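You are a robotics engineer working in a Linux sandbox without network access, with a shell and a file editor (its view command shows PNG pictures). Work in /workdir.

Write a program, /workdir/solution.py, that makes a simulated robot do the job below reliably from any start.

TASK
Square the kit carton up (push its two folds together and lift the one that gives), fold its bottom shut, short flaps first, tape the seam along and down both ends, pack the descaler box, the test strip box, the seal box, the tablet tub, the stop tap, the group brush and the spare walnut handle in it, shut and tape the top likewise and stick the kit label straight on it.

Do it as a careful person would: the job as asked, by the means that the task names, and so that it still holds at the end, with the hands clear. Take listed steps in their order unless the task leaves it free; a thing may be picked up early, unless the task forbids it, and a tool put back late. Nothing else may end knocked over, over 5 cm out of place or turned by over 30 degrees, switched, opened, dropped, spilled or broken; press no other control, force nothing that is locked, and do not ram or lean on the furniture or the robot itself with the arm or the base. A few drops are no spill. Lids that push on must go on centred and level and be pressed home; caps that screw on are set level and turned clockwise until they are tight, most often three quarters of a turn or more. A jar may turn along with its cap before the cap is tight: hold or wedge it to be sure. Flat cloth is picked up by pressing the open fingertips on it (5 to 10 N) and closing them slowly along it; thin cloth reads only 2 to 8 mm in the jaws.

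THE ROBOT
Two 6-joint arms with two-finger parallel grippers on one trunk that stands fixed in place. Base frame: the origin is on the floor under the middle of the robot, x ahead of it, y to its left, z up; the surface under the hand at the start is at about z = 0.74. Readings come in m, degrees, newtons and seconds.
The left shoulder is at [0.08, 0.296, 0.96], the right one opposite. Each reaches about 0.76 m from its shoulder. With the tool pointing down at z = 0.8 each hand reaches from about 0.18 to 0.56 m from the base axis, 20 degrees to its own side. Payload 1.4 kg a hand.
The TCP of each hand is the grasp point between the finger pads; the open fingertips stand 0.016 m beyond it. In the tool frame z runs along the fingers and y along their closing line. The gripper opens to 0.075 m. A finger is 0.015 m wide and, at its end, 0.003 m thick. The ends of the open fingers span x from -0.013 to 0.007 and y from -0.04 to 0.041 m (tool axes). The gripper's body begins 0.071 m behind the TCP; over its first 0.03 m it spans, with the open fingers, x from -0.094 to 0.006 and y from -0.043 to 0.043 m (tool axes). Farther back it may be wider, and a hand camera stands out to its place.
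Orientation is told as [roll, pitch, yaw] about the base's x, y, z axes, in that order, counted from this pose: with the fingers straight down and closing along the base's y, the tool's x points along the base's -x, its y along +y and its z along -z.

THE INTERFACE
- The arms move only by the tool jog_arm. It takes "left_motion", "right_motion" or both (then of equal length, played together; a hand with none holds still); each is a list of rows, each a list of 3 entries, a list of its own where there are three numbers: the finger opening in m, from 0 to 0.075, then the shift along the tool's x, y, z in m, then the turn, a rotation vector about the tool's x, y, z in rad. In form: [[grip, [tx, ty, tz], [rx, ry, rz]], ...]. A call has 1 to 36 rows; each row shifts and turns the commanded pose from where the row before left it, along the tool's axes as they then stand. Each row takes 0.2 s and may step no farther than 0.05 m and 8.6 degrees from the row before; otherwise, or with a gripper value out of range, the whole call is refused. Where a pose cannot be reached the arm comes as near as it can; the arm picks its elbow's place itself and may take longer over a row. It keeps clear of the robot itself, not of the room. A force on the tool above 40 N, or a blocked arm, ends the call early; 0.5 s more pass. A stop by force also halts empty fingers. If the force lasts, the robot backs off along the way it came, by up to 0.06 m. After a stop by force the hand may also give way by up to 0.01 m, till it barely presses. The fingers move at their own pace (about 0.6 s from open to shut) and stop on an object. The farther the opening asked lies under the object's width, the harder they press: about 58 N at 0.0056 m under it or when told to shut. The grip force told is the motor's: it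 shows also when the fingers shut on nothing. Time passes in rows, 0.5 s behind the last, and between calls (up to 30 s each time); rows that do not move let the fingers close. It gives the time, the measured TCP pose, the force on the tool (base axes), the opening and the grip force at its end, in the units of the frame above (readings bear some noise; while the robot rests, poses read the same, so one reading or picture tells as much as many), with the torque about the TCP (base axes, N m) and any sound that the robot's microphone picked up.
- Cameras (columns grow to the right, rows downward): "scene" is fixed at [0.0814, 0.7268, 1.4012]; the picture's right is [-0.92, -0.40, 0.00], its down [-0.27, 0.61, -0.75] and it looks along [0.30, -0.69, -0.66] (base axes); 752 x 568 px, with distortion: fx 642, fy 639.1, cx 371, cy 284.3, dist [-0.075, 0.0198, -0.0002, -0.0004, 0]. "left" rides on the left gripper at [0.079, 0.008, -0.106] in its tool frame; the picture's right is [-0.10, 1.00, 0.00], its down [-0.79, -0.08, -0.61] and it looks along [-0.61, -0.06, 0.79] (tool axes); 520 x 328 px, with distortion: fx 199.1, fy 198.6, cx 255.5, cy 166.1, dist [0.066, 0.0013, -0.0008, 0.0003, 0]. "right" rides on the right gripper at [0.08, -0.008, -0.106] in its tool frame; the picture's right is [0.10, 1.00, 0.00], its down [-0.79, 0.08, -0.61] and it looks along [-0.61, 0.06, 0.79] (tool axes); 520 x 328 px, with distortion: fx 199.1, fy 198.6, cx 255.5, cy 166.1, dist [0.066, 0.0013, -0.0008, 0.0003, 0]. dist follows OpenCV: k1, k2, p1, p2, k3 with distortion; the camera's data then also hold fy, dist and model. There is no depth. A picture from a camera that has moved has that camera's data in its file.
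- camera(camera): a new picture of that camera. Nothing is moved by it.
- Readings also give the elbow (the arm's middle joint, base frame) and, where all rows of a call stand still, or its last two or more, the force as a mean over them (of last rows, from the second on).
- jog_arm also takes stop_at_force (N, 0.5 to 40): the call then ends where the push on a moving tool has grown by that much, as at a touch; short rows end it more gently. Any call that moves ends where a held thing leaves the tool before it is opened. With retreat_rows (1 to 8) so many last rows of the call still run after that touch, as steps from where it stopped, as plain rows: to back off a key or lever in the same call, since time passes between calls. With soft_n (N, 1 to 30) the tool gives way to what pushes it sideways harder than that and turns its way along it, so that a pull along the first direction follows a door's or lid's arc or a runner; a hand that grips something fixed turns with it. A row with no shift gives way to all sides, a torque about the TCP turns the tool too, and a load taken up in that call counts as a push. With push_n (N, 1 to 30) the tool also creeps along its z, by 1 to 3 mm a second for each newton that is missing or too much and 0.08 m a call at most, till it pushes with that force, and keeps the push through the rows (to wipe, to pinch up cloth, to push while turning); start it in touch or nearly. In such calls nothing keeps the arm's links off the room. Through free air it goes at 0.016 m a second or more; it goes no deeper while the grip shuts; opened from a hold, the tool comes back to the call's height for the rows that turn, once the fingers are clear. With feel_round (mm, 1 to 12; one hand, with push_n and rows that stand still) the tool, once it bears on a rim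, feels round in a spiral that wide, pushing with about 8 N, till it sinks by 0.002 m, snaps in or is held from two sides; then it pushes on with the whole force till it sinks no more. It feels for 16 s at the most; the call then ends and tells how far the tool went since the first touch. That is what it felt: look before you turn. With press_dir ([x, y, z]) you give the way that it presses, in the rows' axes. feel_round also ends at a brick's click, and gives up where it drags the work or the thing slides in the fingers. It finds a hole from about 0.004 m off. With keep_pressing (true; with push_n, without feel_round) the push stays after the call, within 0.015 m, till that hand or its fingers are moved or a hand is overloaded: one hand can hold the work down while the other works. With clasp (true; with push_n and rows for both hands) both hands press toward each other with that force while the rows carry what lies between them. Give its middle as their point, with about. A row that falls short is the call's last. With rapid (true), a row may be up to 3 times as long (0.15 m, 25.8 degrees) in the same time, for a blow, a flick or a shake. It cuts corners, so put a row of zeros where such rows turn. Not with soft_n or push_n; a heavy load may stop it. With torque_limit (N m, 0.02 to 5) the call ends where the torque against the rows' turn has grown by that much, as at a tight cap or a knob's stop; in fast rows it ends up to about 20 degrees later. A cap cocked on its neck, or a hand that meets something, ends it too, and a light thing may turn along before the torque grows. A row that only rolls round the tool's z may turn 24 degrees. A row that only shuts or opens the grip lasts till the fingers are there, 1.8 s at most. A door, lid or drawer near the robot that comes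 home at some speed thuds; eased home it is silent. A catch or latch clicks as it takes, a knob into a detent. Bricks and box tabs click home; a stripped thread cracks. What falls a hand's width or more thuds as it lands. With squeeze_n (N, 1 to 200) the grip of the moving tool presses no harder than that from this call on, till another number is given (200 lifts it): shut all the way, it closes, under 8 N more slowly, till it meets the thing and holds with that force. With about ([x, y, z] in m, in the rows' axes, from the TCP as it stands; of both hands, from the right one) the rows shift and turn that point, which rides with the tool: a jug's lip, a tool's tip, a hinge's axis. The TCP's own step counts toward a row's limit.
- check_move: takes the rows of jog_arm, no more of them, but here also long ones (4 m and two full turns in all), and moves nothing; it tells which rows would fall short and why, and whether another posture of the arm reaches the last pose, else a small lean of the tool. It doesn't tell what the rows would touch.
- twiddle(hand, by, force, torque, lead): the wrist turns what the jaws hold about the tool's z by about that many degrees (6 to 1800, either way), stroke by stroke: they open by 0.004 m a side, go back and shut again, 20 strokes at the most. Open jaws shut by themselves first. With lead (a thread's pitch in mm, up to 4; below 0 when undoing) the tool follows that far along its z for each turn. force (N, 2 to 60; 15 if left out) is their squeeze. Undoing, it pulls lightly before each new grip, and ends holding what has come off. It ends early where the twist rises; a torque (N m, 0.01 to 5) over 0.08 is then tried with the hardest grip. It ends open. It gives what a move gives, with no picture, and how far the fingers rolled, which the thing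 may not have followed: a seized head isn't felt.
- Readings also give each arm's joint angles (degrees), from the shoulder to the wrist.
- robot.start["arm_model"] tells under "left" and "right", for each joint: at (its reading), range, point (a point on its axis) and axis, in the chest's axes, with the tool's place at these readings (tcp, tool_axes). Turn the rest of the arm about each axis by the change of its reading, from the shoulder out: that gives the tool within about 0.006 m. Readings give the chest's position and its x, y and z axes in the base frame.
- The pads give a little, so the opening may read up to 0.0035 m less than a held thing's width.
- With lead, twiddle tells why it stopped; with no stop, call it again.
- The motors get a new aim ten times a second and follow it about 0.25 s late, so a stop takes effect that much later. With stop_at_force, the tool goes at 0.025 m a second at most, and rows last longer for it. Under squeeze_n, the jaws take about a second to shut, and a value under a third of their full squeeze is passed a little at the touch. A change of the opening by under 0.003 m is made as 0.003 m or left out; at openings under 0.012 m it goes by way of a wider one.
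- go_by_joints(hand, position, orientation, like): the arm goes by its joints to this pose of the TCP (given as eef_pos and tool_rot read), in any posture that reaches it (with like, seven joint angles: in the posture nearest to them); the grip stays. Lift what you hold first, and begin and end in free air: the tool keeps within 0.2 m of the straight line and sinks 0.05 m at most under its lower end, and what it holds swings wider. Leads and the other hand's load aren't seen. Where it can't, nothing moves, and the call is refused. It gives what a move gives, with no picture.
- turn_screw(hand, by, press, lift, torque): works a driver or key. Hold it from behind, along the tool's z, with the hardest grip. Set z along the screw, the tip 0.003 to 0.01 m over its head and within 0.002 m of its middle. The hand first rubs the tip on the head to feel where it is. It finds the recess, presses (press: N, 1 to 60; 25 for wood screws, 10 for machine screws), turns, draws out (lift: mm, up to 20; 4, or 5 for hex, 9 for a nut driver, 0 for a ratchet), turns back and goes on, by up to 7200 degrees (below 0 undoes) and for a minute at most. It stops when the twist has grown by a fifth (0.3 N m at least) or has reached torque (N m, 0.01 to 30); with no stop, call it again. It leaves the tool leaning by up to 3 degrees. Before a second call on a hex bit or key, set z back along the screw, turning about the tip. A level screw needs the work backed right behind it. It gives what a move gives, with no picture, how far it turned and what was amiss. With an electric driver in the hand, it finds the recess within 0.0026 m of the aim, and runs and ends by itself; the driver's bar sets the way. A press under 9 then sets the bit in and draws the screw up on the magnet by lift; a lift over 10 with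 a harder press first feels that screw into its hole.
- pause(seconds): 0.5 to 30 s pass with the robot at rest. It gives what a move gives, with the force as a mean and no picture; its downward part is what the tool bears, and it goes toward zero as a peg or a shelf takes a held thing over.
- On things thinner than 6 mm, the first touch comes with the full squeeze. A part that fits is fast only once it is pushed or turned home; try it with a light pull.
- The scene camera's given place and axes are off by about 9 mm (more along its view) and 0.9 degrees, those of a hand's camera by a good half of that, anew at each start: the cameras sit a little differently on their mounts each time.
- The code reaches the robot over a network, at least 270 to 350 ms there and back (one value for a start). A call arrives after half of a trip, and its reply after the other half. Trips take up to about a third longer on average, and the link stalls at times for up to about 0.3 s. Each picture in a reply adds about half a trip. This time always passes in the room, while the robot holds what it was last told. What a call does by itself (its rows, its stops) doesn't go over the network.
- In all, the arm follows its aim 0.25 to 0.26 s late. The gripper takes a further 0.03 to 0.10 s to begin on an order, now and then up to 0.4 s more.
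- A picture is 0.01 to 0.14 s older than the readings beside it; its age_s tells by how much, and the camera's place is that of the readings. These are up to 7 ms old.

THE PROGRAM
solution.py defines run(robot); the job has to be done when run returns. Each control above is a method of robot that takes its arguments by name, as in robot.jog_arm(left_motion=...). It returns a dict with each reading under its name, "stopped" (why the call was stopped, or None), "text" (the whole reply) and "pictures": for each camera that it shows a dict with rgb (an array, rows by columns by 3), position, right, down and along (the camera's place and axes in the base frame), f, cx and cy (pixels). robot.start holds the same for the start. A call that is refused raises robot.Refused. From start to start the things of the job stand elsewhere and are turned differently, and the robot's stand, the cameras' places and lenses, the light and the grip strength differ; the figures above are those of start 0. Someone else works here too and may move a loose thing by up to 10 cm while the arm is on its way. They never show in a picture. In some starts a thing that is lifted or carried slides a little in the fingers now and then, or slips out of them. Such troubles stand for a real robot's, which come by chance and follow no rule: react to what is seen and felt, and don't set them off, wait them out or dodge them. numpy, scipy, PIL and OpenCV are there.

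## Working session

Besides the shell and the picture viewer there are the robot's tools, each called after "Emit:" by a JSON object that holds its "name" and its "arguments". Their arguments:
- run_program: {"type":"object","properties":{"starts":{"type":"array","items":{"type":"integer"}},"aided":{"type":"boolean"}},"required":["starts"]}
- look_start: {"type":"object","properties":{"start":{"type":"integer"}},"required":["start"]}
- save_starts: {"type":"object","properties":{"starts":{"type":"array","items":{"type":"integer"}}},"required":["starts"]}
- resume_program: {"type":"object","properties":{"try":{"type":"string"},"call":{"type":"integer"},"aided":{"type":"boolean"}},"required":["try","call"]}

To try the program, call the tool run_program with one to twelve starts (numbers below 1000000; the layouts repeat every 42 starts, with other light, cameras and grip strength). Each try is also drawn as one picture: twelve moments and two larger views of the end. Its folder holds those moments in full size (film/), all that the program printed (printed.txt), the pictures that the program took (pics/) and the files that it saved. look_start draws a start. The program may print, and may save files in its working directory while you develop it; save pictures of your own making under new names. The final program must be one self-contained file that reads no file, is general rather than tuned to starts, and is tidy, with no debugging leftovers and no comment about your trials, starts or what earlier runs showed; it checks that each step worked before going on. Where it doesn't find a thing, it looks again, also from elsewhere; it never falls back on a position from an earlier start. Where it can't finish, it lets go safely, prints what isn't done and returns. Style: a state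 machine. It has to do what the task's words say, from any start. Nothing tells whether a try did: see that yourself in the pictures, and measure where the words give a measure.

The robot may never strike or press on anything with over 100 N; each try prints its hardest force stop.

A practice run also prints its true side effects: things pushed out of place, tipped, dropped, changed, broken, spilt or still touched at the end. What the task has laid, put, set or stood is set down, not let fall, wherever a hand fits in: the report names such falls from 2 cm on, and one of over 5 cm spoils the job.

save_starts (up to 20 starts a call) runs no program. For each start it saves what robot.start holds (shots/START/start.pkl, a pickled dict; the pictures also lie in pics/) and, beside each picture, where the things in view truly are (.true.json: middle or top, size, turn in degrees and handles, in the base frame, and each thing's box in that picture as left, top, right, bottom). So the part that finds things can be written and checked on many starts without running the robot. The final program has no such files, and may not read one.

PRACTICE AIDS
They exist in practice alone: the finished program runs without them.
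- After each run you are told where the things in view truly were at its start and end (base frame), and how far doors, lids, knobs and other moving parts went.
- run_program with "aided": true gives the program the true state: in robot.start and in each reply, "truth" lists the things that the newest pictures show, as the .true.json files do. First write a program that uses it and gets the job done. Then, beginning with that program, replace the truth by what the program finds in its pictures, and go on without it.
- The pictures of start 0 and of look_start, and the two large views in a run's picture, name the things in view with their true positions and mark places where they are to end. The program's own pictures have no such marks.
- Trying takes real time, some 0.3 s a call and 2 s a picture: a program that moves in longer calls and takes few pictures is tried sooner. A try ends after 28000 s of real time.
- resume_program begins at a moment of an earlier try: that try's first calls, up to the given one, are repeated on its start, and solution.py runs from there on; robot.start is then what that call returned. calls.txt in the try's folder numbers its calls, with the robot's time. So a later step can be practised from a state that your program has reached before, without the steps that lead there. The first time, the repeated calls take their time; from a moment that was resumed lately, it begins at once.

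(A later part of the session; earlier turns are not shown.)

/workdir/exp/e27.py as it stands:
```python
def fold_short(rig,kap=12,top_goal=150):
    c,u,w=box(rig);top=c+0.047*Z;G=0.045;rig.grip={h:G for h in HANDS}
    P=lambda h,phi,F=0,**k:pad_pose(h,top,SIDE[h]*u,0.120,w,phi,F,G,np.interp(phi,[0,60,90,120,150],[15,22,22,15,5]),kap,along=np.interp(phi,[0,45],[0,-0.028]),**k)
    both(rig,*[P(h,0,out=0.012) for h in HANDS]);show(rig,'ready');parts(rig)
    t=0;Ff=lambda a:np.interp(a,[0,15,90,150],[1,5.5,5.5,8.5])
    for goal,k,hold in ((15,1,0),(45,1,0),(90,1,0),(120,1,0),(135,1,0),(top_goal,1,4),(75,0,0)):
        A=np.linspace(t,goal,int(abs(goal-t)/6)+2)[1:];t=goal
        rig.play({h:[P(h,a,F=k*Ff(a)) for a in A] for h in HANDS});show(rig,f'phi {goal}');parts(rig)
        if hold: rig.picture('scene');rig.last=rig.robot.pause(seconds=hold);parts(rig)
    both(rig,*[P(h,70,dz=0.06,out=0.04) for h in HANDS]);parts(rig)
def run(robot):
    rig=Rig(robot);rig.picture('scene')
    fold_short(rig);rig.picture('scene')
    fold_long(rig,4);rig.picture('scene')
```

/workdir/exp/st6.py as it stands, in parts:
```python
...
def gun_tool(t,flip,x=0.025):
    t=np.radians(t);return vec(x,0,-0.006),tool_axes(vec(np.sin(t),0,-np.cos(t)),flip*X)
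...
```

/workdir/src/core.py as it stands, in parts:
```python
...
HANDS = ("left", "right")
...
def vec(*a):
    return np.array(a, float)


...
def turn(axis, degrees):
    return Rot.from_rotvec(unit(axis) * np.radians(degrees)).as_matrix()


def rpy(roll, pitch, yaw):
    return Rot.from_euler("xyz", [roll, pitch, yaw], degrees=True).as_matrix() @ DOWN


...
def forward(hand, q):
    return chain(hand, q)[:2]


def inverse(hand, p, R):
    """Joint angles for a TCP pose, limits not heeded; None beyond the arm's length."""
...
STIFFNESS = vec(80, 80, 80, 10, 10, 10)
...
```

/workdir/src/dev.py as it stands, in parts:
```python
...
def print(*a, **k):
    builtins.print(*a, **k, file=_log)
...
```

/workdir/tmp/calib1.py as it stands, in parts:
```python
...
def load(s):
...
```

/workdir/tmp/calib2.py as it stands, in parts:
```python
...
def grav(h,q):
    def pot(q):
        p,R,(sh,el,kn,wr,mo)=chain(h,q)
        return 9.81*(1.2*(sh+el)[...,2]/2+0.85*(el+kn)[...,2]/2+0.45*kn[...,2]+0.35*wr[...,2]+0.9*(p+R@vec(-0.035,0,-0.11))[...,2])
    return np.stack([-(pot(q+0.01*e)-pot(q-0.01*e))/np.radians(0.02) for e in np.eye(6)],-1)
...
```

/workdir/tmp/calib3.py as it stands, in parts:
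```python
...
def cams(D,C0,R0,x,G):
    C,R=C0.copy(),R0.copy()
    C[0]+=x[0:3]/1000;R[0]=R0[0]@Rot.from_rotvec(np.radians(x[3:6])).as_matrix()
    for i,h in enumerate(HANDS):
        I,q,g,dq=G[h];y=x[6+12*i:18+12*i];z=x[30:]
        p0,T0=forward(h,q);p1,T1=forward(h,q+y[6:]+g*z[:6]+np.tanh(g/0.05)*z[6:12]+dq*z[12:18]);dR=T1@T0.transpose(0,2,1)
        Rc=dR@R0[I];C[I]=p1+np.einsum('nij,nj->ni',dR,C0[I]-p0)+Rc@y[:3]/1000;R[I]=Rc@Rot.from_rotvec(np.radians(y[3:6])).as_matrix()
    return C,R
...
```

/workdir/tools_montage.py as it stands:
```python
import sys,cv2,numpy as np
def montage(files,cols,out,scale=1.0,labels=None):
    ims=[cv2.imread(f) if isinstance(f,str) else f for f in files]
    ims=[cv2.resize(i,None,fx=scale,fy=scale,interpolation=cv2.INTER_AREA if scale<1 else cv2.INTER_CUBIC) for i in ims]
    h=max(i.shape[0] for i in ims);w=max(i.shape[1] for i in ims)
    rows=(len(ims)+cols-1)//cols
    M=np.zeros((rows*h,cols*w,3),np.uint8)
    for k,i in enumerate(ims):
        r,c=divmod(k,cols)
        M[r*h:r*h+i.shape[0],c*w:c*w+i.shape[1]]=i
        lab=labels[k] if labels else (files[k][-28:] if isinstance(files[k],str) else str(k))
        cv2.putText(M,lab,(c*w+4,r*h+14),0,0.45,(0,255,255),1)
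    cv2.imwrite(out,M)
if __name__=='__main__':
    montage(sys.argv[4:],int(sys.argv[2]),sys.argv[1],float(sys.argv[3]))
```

```bash
cd /workdir
cat > tmp/calib4.py <<'E'
exec(open("tmp/calib3.py").read().split("\nif __name__")[0]);exec(open('exp/st6.py').read().split('def flat_gun')[0])
def tri(C,R,M):
    A,B,ra,rb=M;a=np.einsum('nij,nj->ni',R[A],ra);b=np.einsum('nij,nj->ni',R[B],rb);t=C[B]-C[A];c=(a*b).sum(1)
    la=((t*a).sum(1)-c*(t*b).sum(1))/(1-c*c);lb=(c*(t*a).sum(1)-(t*b).sum(1))/(1-c*c)
    P,Q=C[A]+la[:,None]*a,C[B]+lb[:,None]*b;ok=(la>0.05)&(lb>0.05)&(c<0.95)&(np.linalg.norm(P-Q,axis=1)<0.002)
    return ((P+Q)/2)[ok]
for s in (14,8,3):
    D,C0,R0,M=load(s);G={}
    for h in HANDS:
        I=[k for k,p in enumerate(D) if p['cam']==h];q=np.array([D[k]['q'] for k in I]);G[h]=I,q,grav(h,q),np.sign(np.diff(q,axis=0,prepend=q[:1]))
    T={}
    for p in D: T.update({t['name']:t for t in p['read']['truth']})
    for k in (0,3,9):
        x=pickle.load(open(f'tmp/x{s}_{k}.pkl','rb'));P=tri(*cams(D,C0,R0,x,G),M);o=f'{s} {k} '
        for n,dz in (('kit label',0),('descaler box',.017),('seal box',.013),('tablet tub',.0195),('test strip box',.011)):
            c=vec(*T[n]['centre'])+dz*Z;d=P-c;d=d[(np.linalg.norm(d[:,:2],axis=1)<(0.06 if not dz else 0.025))&(np.abs(d[:,2])<0.012)]
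            o+=f' {n[:5]} {len(d)} {np.median(d,0)*1000 if len(d) else ""}'
        t=P[(np.abs(P[:,2]-0.735)<0.012)&(P[:,0]<0.7)&(np.abs(P[:,1])<0.6)];print(o,'table',len(t),np.median(t[:,2]).round(4) if len(t) else '')
f=open('runs/067_start14/rec.pkl','rb');B=gun_tool(5,1);L=[]
while True:
    try: r=pickle.load(f)
    except EOFError: break
    T={t['name']:t for t in r['truth']}
    if 'blue tape gun' in T: L.append((inverse('right',vec(*r['right_eef_pos']),rpy(*r['right_tool_rot'])),inverse('right',*r['aim']['right']),T['blue tape gun']))
for k in (0,3,9):
    x=pickle.load(open(f'tmp/x14_{k}.pkl','rb'));E=[]
    for q,qa,g in L:
        tau=-np.radians(qa-q)*STIFFNESS
        p,R=forward('right',q+x[24:30]+(grav('right',q)+tau)*vec(.05,.05,.03,.4,.6,.4)*(k>0));G=R@B[1].T
        E.append(np.r_[G.T@(vec(*g['handles'][0])-p)+B[0],G.T@(vec(*g['centre'])-p)+B[0]-vec(0.0937,0.0177,0)]*1000)
    E=np.array(E);print(k,E.mean(0),E.std(0))
    if k==3: print(E[::6])
E
python3 tmp/calib4.py
```

```text
14 0  kit l 96 [-15.02  15.53  -0.87] desca 151 [-7.95 -4.65 -2.32] seal  86 [-8.85 -7.39 -3.1 ] table 10 [ -1.34 -15.25   0.31] test  1 [-1.61 -3.6   4.61] table 101 0.7407
14 3  kit l 90 [-9.79 13.04 -2.49] desca 154 [-9.43 -5.64 -3.76] seal  87 [-11.45  -6.96  -3.66] table 11 [ -3.87 -15.59  -1.42] test  1 [-3.29 -6.31  3.65] table 125 0.7392
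14 9  kit l 91 [-9.07 15.26 -2.48] desca 164 [-7.67 -5.03 -4.85] seal  88 [-12.01  -6.4   -3.74] table 12 [ -2.84 -13.01  -2.45] test  1 [ -3.65 -10.95   6.74] table 129 0.739
8 0  kit l 55 [-4.98 19.87 -6.7 ] desca 0  seal  38 [-4.28 -1.48 -7.83] table 18 [-2.26 -2.68 -4.62] test  0  table 241 0.7382
8 3  kit l 51 [40.81 26.64 -8.95] desca 0  seal  35 [-5.79 -1.61 -8.09] table 15 [-3.01 -2.   -4.99] test  0  table 299 0.7377
8 9  kit l 68 [39.36 26.13 -7.92] desca 0  seal  42 [-6.83 -2.06 -6.97] table 14 [-3.42 -2.36 -4.15] test  0  table 267 0.7376
3 0  kit l 11 [-14.3   46.48  -9.05] desca 69 [ 7.59 -2.12 -4.94] seal  169 [ 1.6  12.65 -6.65] table 56 [-0.29  7.31 -5.77] test  22 [ 3.46  3.57 -4.85] table 364 0.7389
3 3  kit l 16 [-19.75  38.99  -6.07] desca 80 [ 3.8  -0.97 -3.56] seal  182 [ 4.2  11.98 -6.36] table 65 [-0.89  7.54 -4.18] test  22 [-0.06  5.35 -1.11] table 426 0.7392
3 9  kit l 14 [-16.66  48.32  -8.64] desca 68 [ 4.12 -1.02 -5.19] seal  182 [ 3.96 12.81 -8.34] table 71 [-0.77  7.64 -4.99] test  21 [ 0.49  4.27 -2.69] table 474 0.7385
0 [-11.31   4.57 -10.99 -11.99   5.37 -16.12] [7.   3.55 4.67 7.   4.14 6.57]
3 [-12.19   5.91 -13.7  -12.79   6.22 -19.06] [6.72 3.18 3.94 6.84 3.25 6.36]
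[[-14.75   2.6  -22.87 -15.27   3.31 -27.24]
 [-19.28   9.38 -17.4  -19.8   10.13 -21.82]
 [-20.26   7.29 -15.64 -20.59   8.49 -19.75]
 [-19.7    8.44 -14.86 -19.95   9.07 -19.6 ]
 [-16.62  10.26 -14.74 -17.86   9.6  -18.73]
 [ -6.37   7.34 -11.98  -7.08   8.12 -15.61]
 [ -3.33   3.21 -10.88  -4.18   3.55 -14.79]
 [ -2.98   2.35  -9.03  -3.46   3.39 -14.3 ]
 [ -6.07   3.52  -9.86  -6.     2.33 -14.41]
 [ -6.73   7.45 -10.08  -6.7    5.06 -14.26]]
9 [-11.     5.25 -13.01 -11.54   5.37 -18.07] [6.91 3.27 4.01 6.97 3.16 6.38]
```

```bash
cd /workdir; cat > tmp/calib5.py <<'E'
exec(open("tmp/calib3.py").read().split("\nif __name__")[0]);exec(open('exp/st6.py').read().split('def flat_gun')[0])
L=[]
for j,(run,t) in enumerate((('067',5),('066',5),('062',20),('063',20),('060',20),('065',5))):
  f=open(f'runs/{run}_start14/rec.pkl','rb')
  while True:
    try: r=pickle.load(f)
    except EOFError: break
    T={t['name']:t for t in r['truth']}
    if 'blue tape gun' in T and r['right_finger_gap']<0.03 and T['blue tape gun']['centre'][2]>0.85 and (run!='062' or r['time_s']<322):
        g=T['blue tape gun'];q=inverse('right',vec(*r['right_eef_pos']),rpy(*r['right_tool_rot']));qa=inverse('right',*r['aim']['right'])
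        if qa is not None and q is not None: L.append((int(t==20),q,qa,g['handles'][0],g['centre'],np.delete(r['right_joint angles'],2)))
k,q,qa,Hd,Ce,qr=[np.array(a) for a in zip(*L)];print(len(k),'q-qr',(q-qr).mean(0),(q-qr).std(0));tau=-np.radians(qa-q)*STIFFNESS+grav('right',q)
def res(x):
    p,R=forward('right',q+x[:6]+tau*x[6:12]);o=x[12:].reshape(2,2,3)[k]/1000
    return np.c_[p+np.einsum('nij,nj->ni',R,o[:,0])-Hd,p+np.einsum('nij,nj->ni',R,o[:,1])-Ce]*1000
x0=np.r_[np.zeros(6),.05,.05,.03,.4,.6,.4,np.zeros(12)]
r=least_squares(lambda x:np.r_[res(x).ravel(),x[:6],(x[6:12]-x0[6:12])*10],x0,loss='soft_l1');print(r.x[:12]);print(r.x[12:]);print(res(r.x).std(0))
for t in (5,20): B=gun_tool(t,1);print(-B[0]@B[1]*1000,(vec(0.0937,0.0177,0)-B[0])@B[1]*1000)
E
python3 tmp/calib5.py
```

```text
203 q-qr [ 0.02 -0.02  0.02 -0.    0.    0.01] [0.05 0.05 0.06 0.07 0.07 0.04]
[-0.94  0.08 -0.56  5.51  3.01  0.    0.    0.04  0.09  0.09  1.05  0.94]
[-38.84   0.3    4.07  52.51 -19.71  20.76 -43.06   3.57  -0.05  41.21 -14.91  40.02]
[1.41 3.87 1.24 3.12 3.91 1.09]
[-24.38   0.    -8.16] [ 68.96 -17.7    0.01]
[-21.44   0.   -14.19] [ 66.61 -17.7   17.86]
```

```bash
cd /workdir; python3 - <<'E'
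import pickle,json
D=pickle.load(open('runs/068_start14/cal.pkl','rb'))
for t in D[5]['read']['truth'][:4]: print(t)
print(D[5]['read'].keys())
print(json.load(open('shots/14/pics/000_left.true.json'))[:3] if __import__('os').path.exists('shots/14/pics/000_left.true.json') else __import__('os').listdir('shots/14'))
E
```

```text
{'name': 'kit carton', 'centre': [0.415, -0.025, 0.742], 'size': [0.24, 0.101, 0.004], 'yaw': -90.0, 'tilt': 0, 'foot_top_z': [0.74, 0.743]}
{'name': 'descaler box', 'centre': [0.626, 0.173, 0.757], 'size': [0.095, 0.048, 0.034], 'yaw': 66.0, 'tilt': 0, 'foot_top_z': [0.74, 0.774]}
{'name': 'kit carton inside', 'top': [0.37, -0.025, 0.828], 'size': [0.228, 0.158], 'yaw': -90.0}
{'name': 'test strip box', 'centre': [0.344, 0.323, 0.751], 'size': [0.075, 0.034, 0.022], 'yaw': -66.0, 'tilt': 0, 'foot_top_z': [0.74, 0.762]}
dict_keys(['stopped', 'time_s', 'left_eef_pos', 'left_tool_rot', 'left_contact_force', 'left_wrist_torque', 'left_finger_gap', 'left_gripper_force', 'left_joint angles', 'left_elbow', 'right_eef_pos', 'right_tool_rot', 'right_contact_force', 'right_wrist_torque', 'right_finger_gap', 'right_gripper_force', 'right_joint angles', 'right_elbow', "left joints allow a turn about the tool's z of", 'chest position', 'chest axes', 'truth', 'taken'])Traceback (most recent call last):
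  File "<stdin>", line 5, in <module>
KeyError: slice(None, 3, None)
```

```bash
cd /workdir; python3 - <<'E'
import pickle,json,os
print(os.listdir('shots/14'),os.listdir('shots/14/pics'))
J=json.load(open('shots/14/pics/000_left.true.json'));print(str(J)[:900])
D=pickle.load(open('runs/068_start14/cal.pkl','rb'));print(D[5]['read']['taken'])
E
cat > tmp/calib6.py <<'E'
exec(open("tmp/calib3.py").read().split("\nif __name__")[0])
from tools_montage import montage
def corners(t):
    S=np.array([[a,b,c] for a in(-.5,.5) for b in(-.5,.5) for c in(-.5,.5)]);return vec(*t['centre'])+(S*t['size'])@turn(Z,t['yaw']).T
ims=[];s=int(sys.argv[1])
D,C0,R0,M=load(s);G={};DD=pickle.load(open(f'runs/068_start{s}/cal.pkl','rb'))
for h in HANDS:
    I=[k for k,p in enumerate(D) if p['cam']==h];q=np.array([D[k]['q'] for k in I]);G[h]=I,q,grav(h,q),np.sign(np.diff(q,axis=0,prepend=q[:1]))
T={}
for p in D: T.update({t['name']:t for t in p['read']['truth']})
C,R=cams(D,C0,R0,pickle.load(open(f'tmp/x{s}_3.pkl','rb')),G)
for k,p in enumerate(DD):
    K=np.array([[p['f'],0,p['cx']],[0,p['fy'],p['cy']],[0,0,1]]);pr=lambda P:cv2.projectPoints((P-C[k])@R[k],np.zeros(3),np.zeros(3),K,np.array(p['dist'],float))[0][:,0]
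    for n in ('descaler box','kit label','seal box'):
        P=corners(T[n]);u=pr(P);c=u.mean(0);d=np.linalg.norm(P.mean(0)-C[k])
        if ((P-C[k])@R[k])[:,2].min()<0.05 or not(40<c[0]<p['rgb'].shape[1]-40 and 30<c[1]<(125 if k else 540)) or (d>0.42 and k): continue
        im=cv2.warpAffine(p['rgb'][...,::-1],np.array([[3.,0,150-3*c[0]],[0,3,120-3*c[1]]]),(300,240),flags=cv2.INTER_CUBIC)
        for x in u: cv2.circle(im,tuple(np.round((x-c)*3+[150,120]).astype(int)),2,(255,0,255),-1)
        ims.append((im,f'{p["cam"]} {d:.2f}'))
ims=ims[:3]+ims[3::max(1,len(ims)//15)][:15];montage([i[0] for i in ims],6,'tmp/a.png',1,[i[1] for i in ims])
E
PYTHONPATH=. python3 tmp/calib6.py 14
```

```text
['start.pkl', 'pics'] ['000_scene.png', '000_left.json', '000_left.png', '000_scene.json', '000_scene.true.json', '000_right.true.json', '000_right.png', '000_left.true.json', '000_right.json']
{'time_s': 0.0, 'things': [{'name': 'kit carton', 'centre': [0.415, -0.025, 0.742], 'size': [0.24, 0.101, 0.004], 'yaw': -90.0, 'tilt': 0, 'foot_top_z': [0.74, 0.743], 'box': [143, 105, 239, 152]}, {'name': 'descaler box', 'centre': [0.626, 0.173, 0.757], 'size': [0.095, 0.048, 0.034], 'yaw': 66.0, 'tilt': 0, 'foot_top_z': [0.74, 0.774], 'box': [253, 189, 293, 219]}, {'name': 'kit carton inside', 'top': [0.37, -0.025, 0.828], 'size': [0.228, 0.158], 'yaw': -90.0}, {'name': 'test strip box', 'centre': [0.344, 0.323, 0.751], 'size': [0.075, 0.034, 0.022], 'yaw': -66.0, 'tilt': 0, 'foot_top_z': [0.74, 0.762], 'box': [331, 70, 383, 111]}, {'name': 'seal box', 'centre': [0.538, 0.19, 0.753], 'size': [0.06, 0.05, 0.026], 'yaw': -97.0, 'tilt': 0, 'foot_top_z': [0.74, 0.766], 'box': [266, 165, 295, 189]}, {'name': 'tablet tub', 'centre': [0.43, 0.33, 0.759], 'size': [0.052, 0.052, 0.039], 'yaw':
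Traceback (most recent call last):
  File "/workdir/tmp/calib6.py", line 1, in <module>
    exec(open("tmp/calib3.py").read().split("\nif __name__")[0])
    ~~~~^^^^^^^^^^^^^^^^^^^^^^^^^^^^^^^^^^^^^^^^^^^^^^^^^^^^^^^^
  File "<string>", line 1, in <module>
  File "<string>", line 1, in <module>
  File "<string>", line 3, in <module>
  File "<string>", line 4, in <module>
ModuleNotFoundError: No module named 'cv2'
```

View /workdir/tmp/a.png

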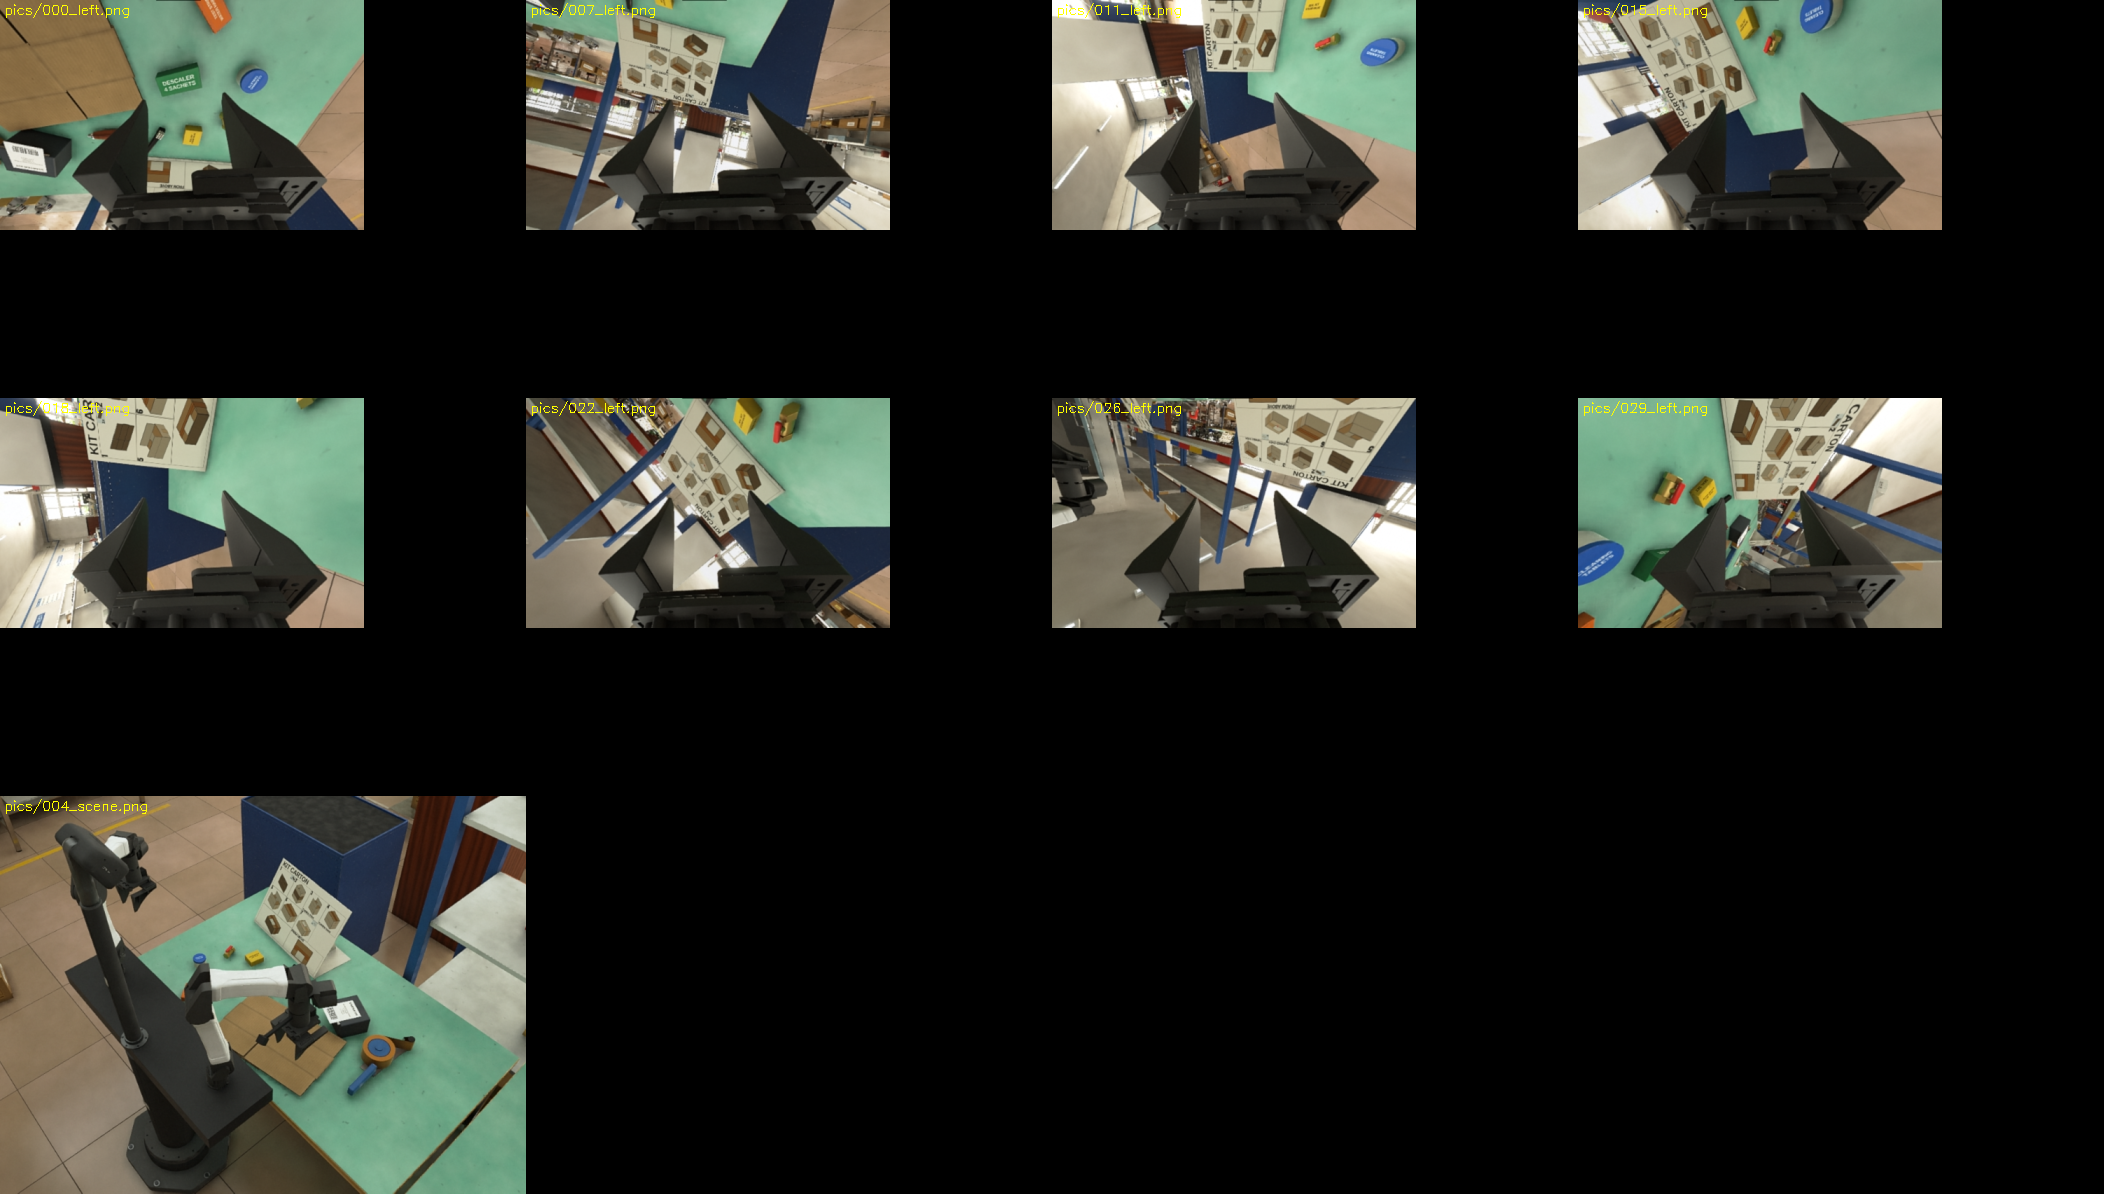

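```bash
cd /workdir; cat > tmp/calib6.py <<'E'
exec(open("tmp/calib3.py").read().split("\nif __name__")[0])
import json
def corners(t):
    S=np.array([[a,b,c] for a in(-.5,.5) for b in(-.5,.5) for c in(-.5,.5)]);return vec(*t['centre'])+(S*t['size'])@turn(Z,t['yaw']).T
for s in (14,8,3):
  st=pickle.load(open(f'shots/{s}/start.pkl','rb'));names=['scene','left','right'];D=[st['pictures'][n] for n in names]
  C0=np.array([p['position'] for p in D]);R0=np.array([Rot.from_matrix(np.array([p['right'],p['down'],p['along']]).T).as_matrix() for p in D]);G={}
  for k,h in enumerate(HANDS): q=np.delete(st[h+'_joint angles'],2)[None];G[h]=[k+1],q,grav(h,q),q*0
  for j in (None,0,3,9):
    C,R=cams(D,C0,R0,pickle.load(open(f'tmp/x{s}_{j}.pkl','rb')),G) if j is not None else (C0,R0);o=f'{s} {j}'
    for k,p in enumerate(D):
        K=np.array([[p['f'],0,p['cx']],[0,p['fy'],p['cy']],[0,0,1]]);E=[]
        for t in json.load(open(f'shots/{s}/pics/000_{names[k]}.true.json'))['things']:
            if 'box' not in t or not(t['name'].endswith(('box','label','flap','wall','carton'))) or 'size' not in t or 'yaw' not in t: continue
            P=(corners(t)-C[k])@R[k];u=cv2.projectPoints(P,np.zeros(3),np.zeros(3),K,np.array(p['dist'],float))[0][:,0];b=vec(*t['box'])
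            if b[:2].min()<2 or b[2]>p['rgb'].shape[1]-2 or b[3]>p['rgb'].shape[0]-2: continue
            E.append(((u.min(0)+u.max(0))/2-(b[:2]+b[2:])/2)*P[:,2].mean()/p['f']*1000)
        o+=f' | {names[k]} n{len(E)} {np.mean(E,0).round(1)} sd {np.std(E,0).round(1)}' if E else ''
    print(o)
E
python3 tmp/calib6.py
```

```text
14 None | scene n4 [-0.1  3.2] sd [5.  5.3] | left n5 [14.2 -8.5] sd [23.7  7.7] | right n3 [-21.1 -41.6] sd [13.3 11.2]
14 0 | scene n4 [ -0.6 -16. ] sd [5.  2.8] | left n5 [ 8.4 13.2] sd [17.4  3.9] | right n3 [-12.4  15.5] sd [10.9  2.3]
14 3 | scene n4 [  1.2 -19.5] sd [5.3 2.5] | left n5 [ 9.  14.5] sd [17.7  4. ] | right n3 [-10.3  16.8] sd [10.9  2.5]
14 9 | scene n4 [  1.1 -19.8] sd [5.5 2.4] | left n5 [11.8  8. ] sd [18.1  4. ] | right n3 [-13.2  13. ] sd [11.2  2.6]
8 None | scene n4 [-4.7 -7.2] sd [ 6.6 16.5] | left n5 [12.1  1.3] sd [22.  12.5] | right n4 [ 34.7 -13.5] sd [ 7.5 26.7]
8 0 | scene n4 [  5.2 -10.3] sd [ 6.8 15.7] | left n5 [-6.7  6.3] sd [16.8  3.9] | right n4 [ 7.4 12.6] sd [ 8.7 12.3]
8 3 | scene n4 [  1.5 -12.3] sd [ 6.8 15.9] | left n5 [-7.   9.6] sd [16.6  4.3] | right n4 [ 8.8 16.1] sd [ 8.9 12. ]
8 9 | scene n4 [  1.  -11.1] sd [ 6.7 15.8] | left n5 [-5.5  5.9] sd [17.2  4.2] | right n4 [ 7.7 13.3] sd [ 8.5 12.2]
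3 None | scene n3 [-2.7 -5. ] sd [5.3 8. ] | left n4 [-19.5   8.9] sd [62.4 16. ] | right n3 [-5.6 23.5] sd [17.2 12.7]
3 0 | scene n3 [ 0.6 -5.8] sd [4.2 8.6] | left n4 [-49.4   3.7] sd [54.2  6.4] | right n3 [-21.2  -1.6] sd [19.   5.5]
3 3 | scene n3 [ 5.  -7.3] sd [4.1 8.8] | left n4 [-51.1   5.7] sd [53.9  6.7] | right n3 [-24.1   0.6] sd [17.6  6.2]
3 9 | scene n3 [ 5.  -7.8] sd [4. 9.] | left n4 [-52.7   4.3] sd [54.4  6.1] | right n3 [-23.3   0.9] sd [19.1  6.1]
```

```bash
cd /workdir; ls; ls src exp tmp | head -150; wc -l src/*.py exp/st*.py exp/e27.py exp/e32.py exp/e39.py exp/e41.py exp/e42.py
```

```text
__pycache__
camlib.py
crop.py
dry.py
exp
kin.py
l.sh
lay.py
mk.sh
pics
recs.py
runs
shots
solution.py
src
start0
tmp
tools_montage.py
v.sh
exp:
e1.py
e10.py
e11.py
e12.py
e13.py
e14.py
e15.py
e16.py
e17.py
e18.py
e19.py
e2.py
e20.py
e21.py
e22.py
e23.py
e24.py
e25.py
e26.py
e27.py
e28.py
e29.py
e3.py
e30.py
e31.py
e32.py
e33.py
e34.py
e35.py
e36.py
e37.py
e38.py
e39.py
e4.py
e40.py
e41.py
e42.py
e5.py
e6.py
e7.py
e8.py
e9.py
st1.py
st2.py
st3.py
st4.py
st5.py
st6.py

src:
ORDER
core.py
dev.py
devtail.py
motion.py
plan.py

tmp:
a.png
b.png
calib0.py
calib1.py
calib2.py
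calib3.py
calib4.py
calib5.py
calib6.py
clasp.py
dry_start14
f14.pkl
f3.pkl
f8.pkl
g.py
g2.py
gunreach.py
h.py
lay.png
m1.png
m14.pkl
m2.png
m3.pkl
m3.png
m8.pkl
pinr.py
search.py
search2.py
t1.py
x14_0.pkl
x14_3.pkl
x14_9.pkl
x3_0.pkl
x3_3.pkl
x3_9.pkl
x8_0.pkl
x8_3.pkl
x8_9.pkl
  170 src/core.py
   52 src/dev.py
    6 src/devtail.py
  149 src/motion.py
   90 src/plan.py
   94 exp/st1.py
   23 exp/st2.py
   22 exp/st3.py
   54 exp/st4.py
   28 exp/st5.py
   61 exp/st6.py
   14 exp/e27.py
   23 exp/e32.py
   18 exp/e39.py
   39 exp/e41.py
   20 exp/e42.py
  863 total
```

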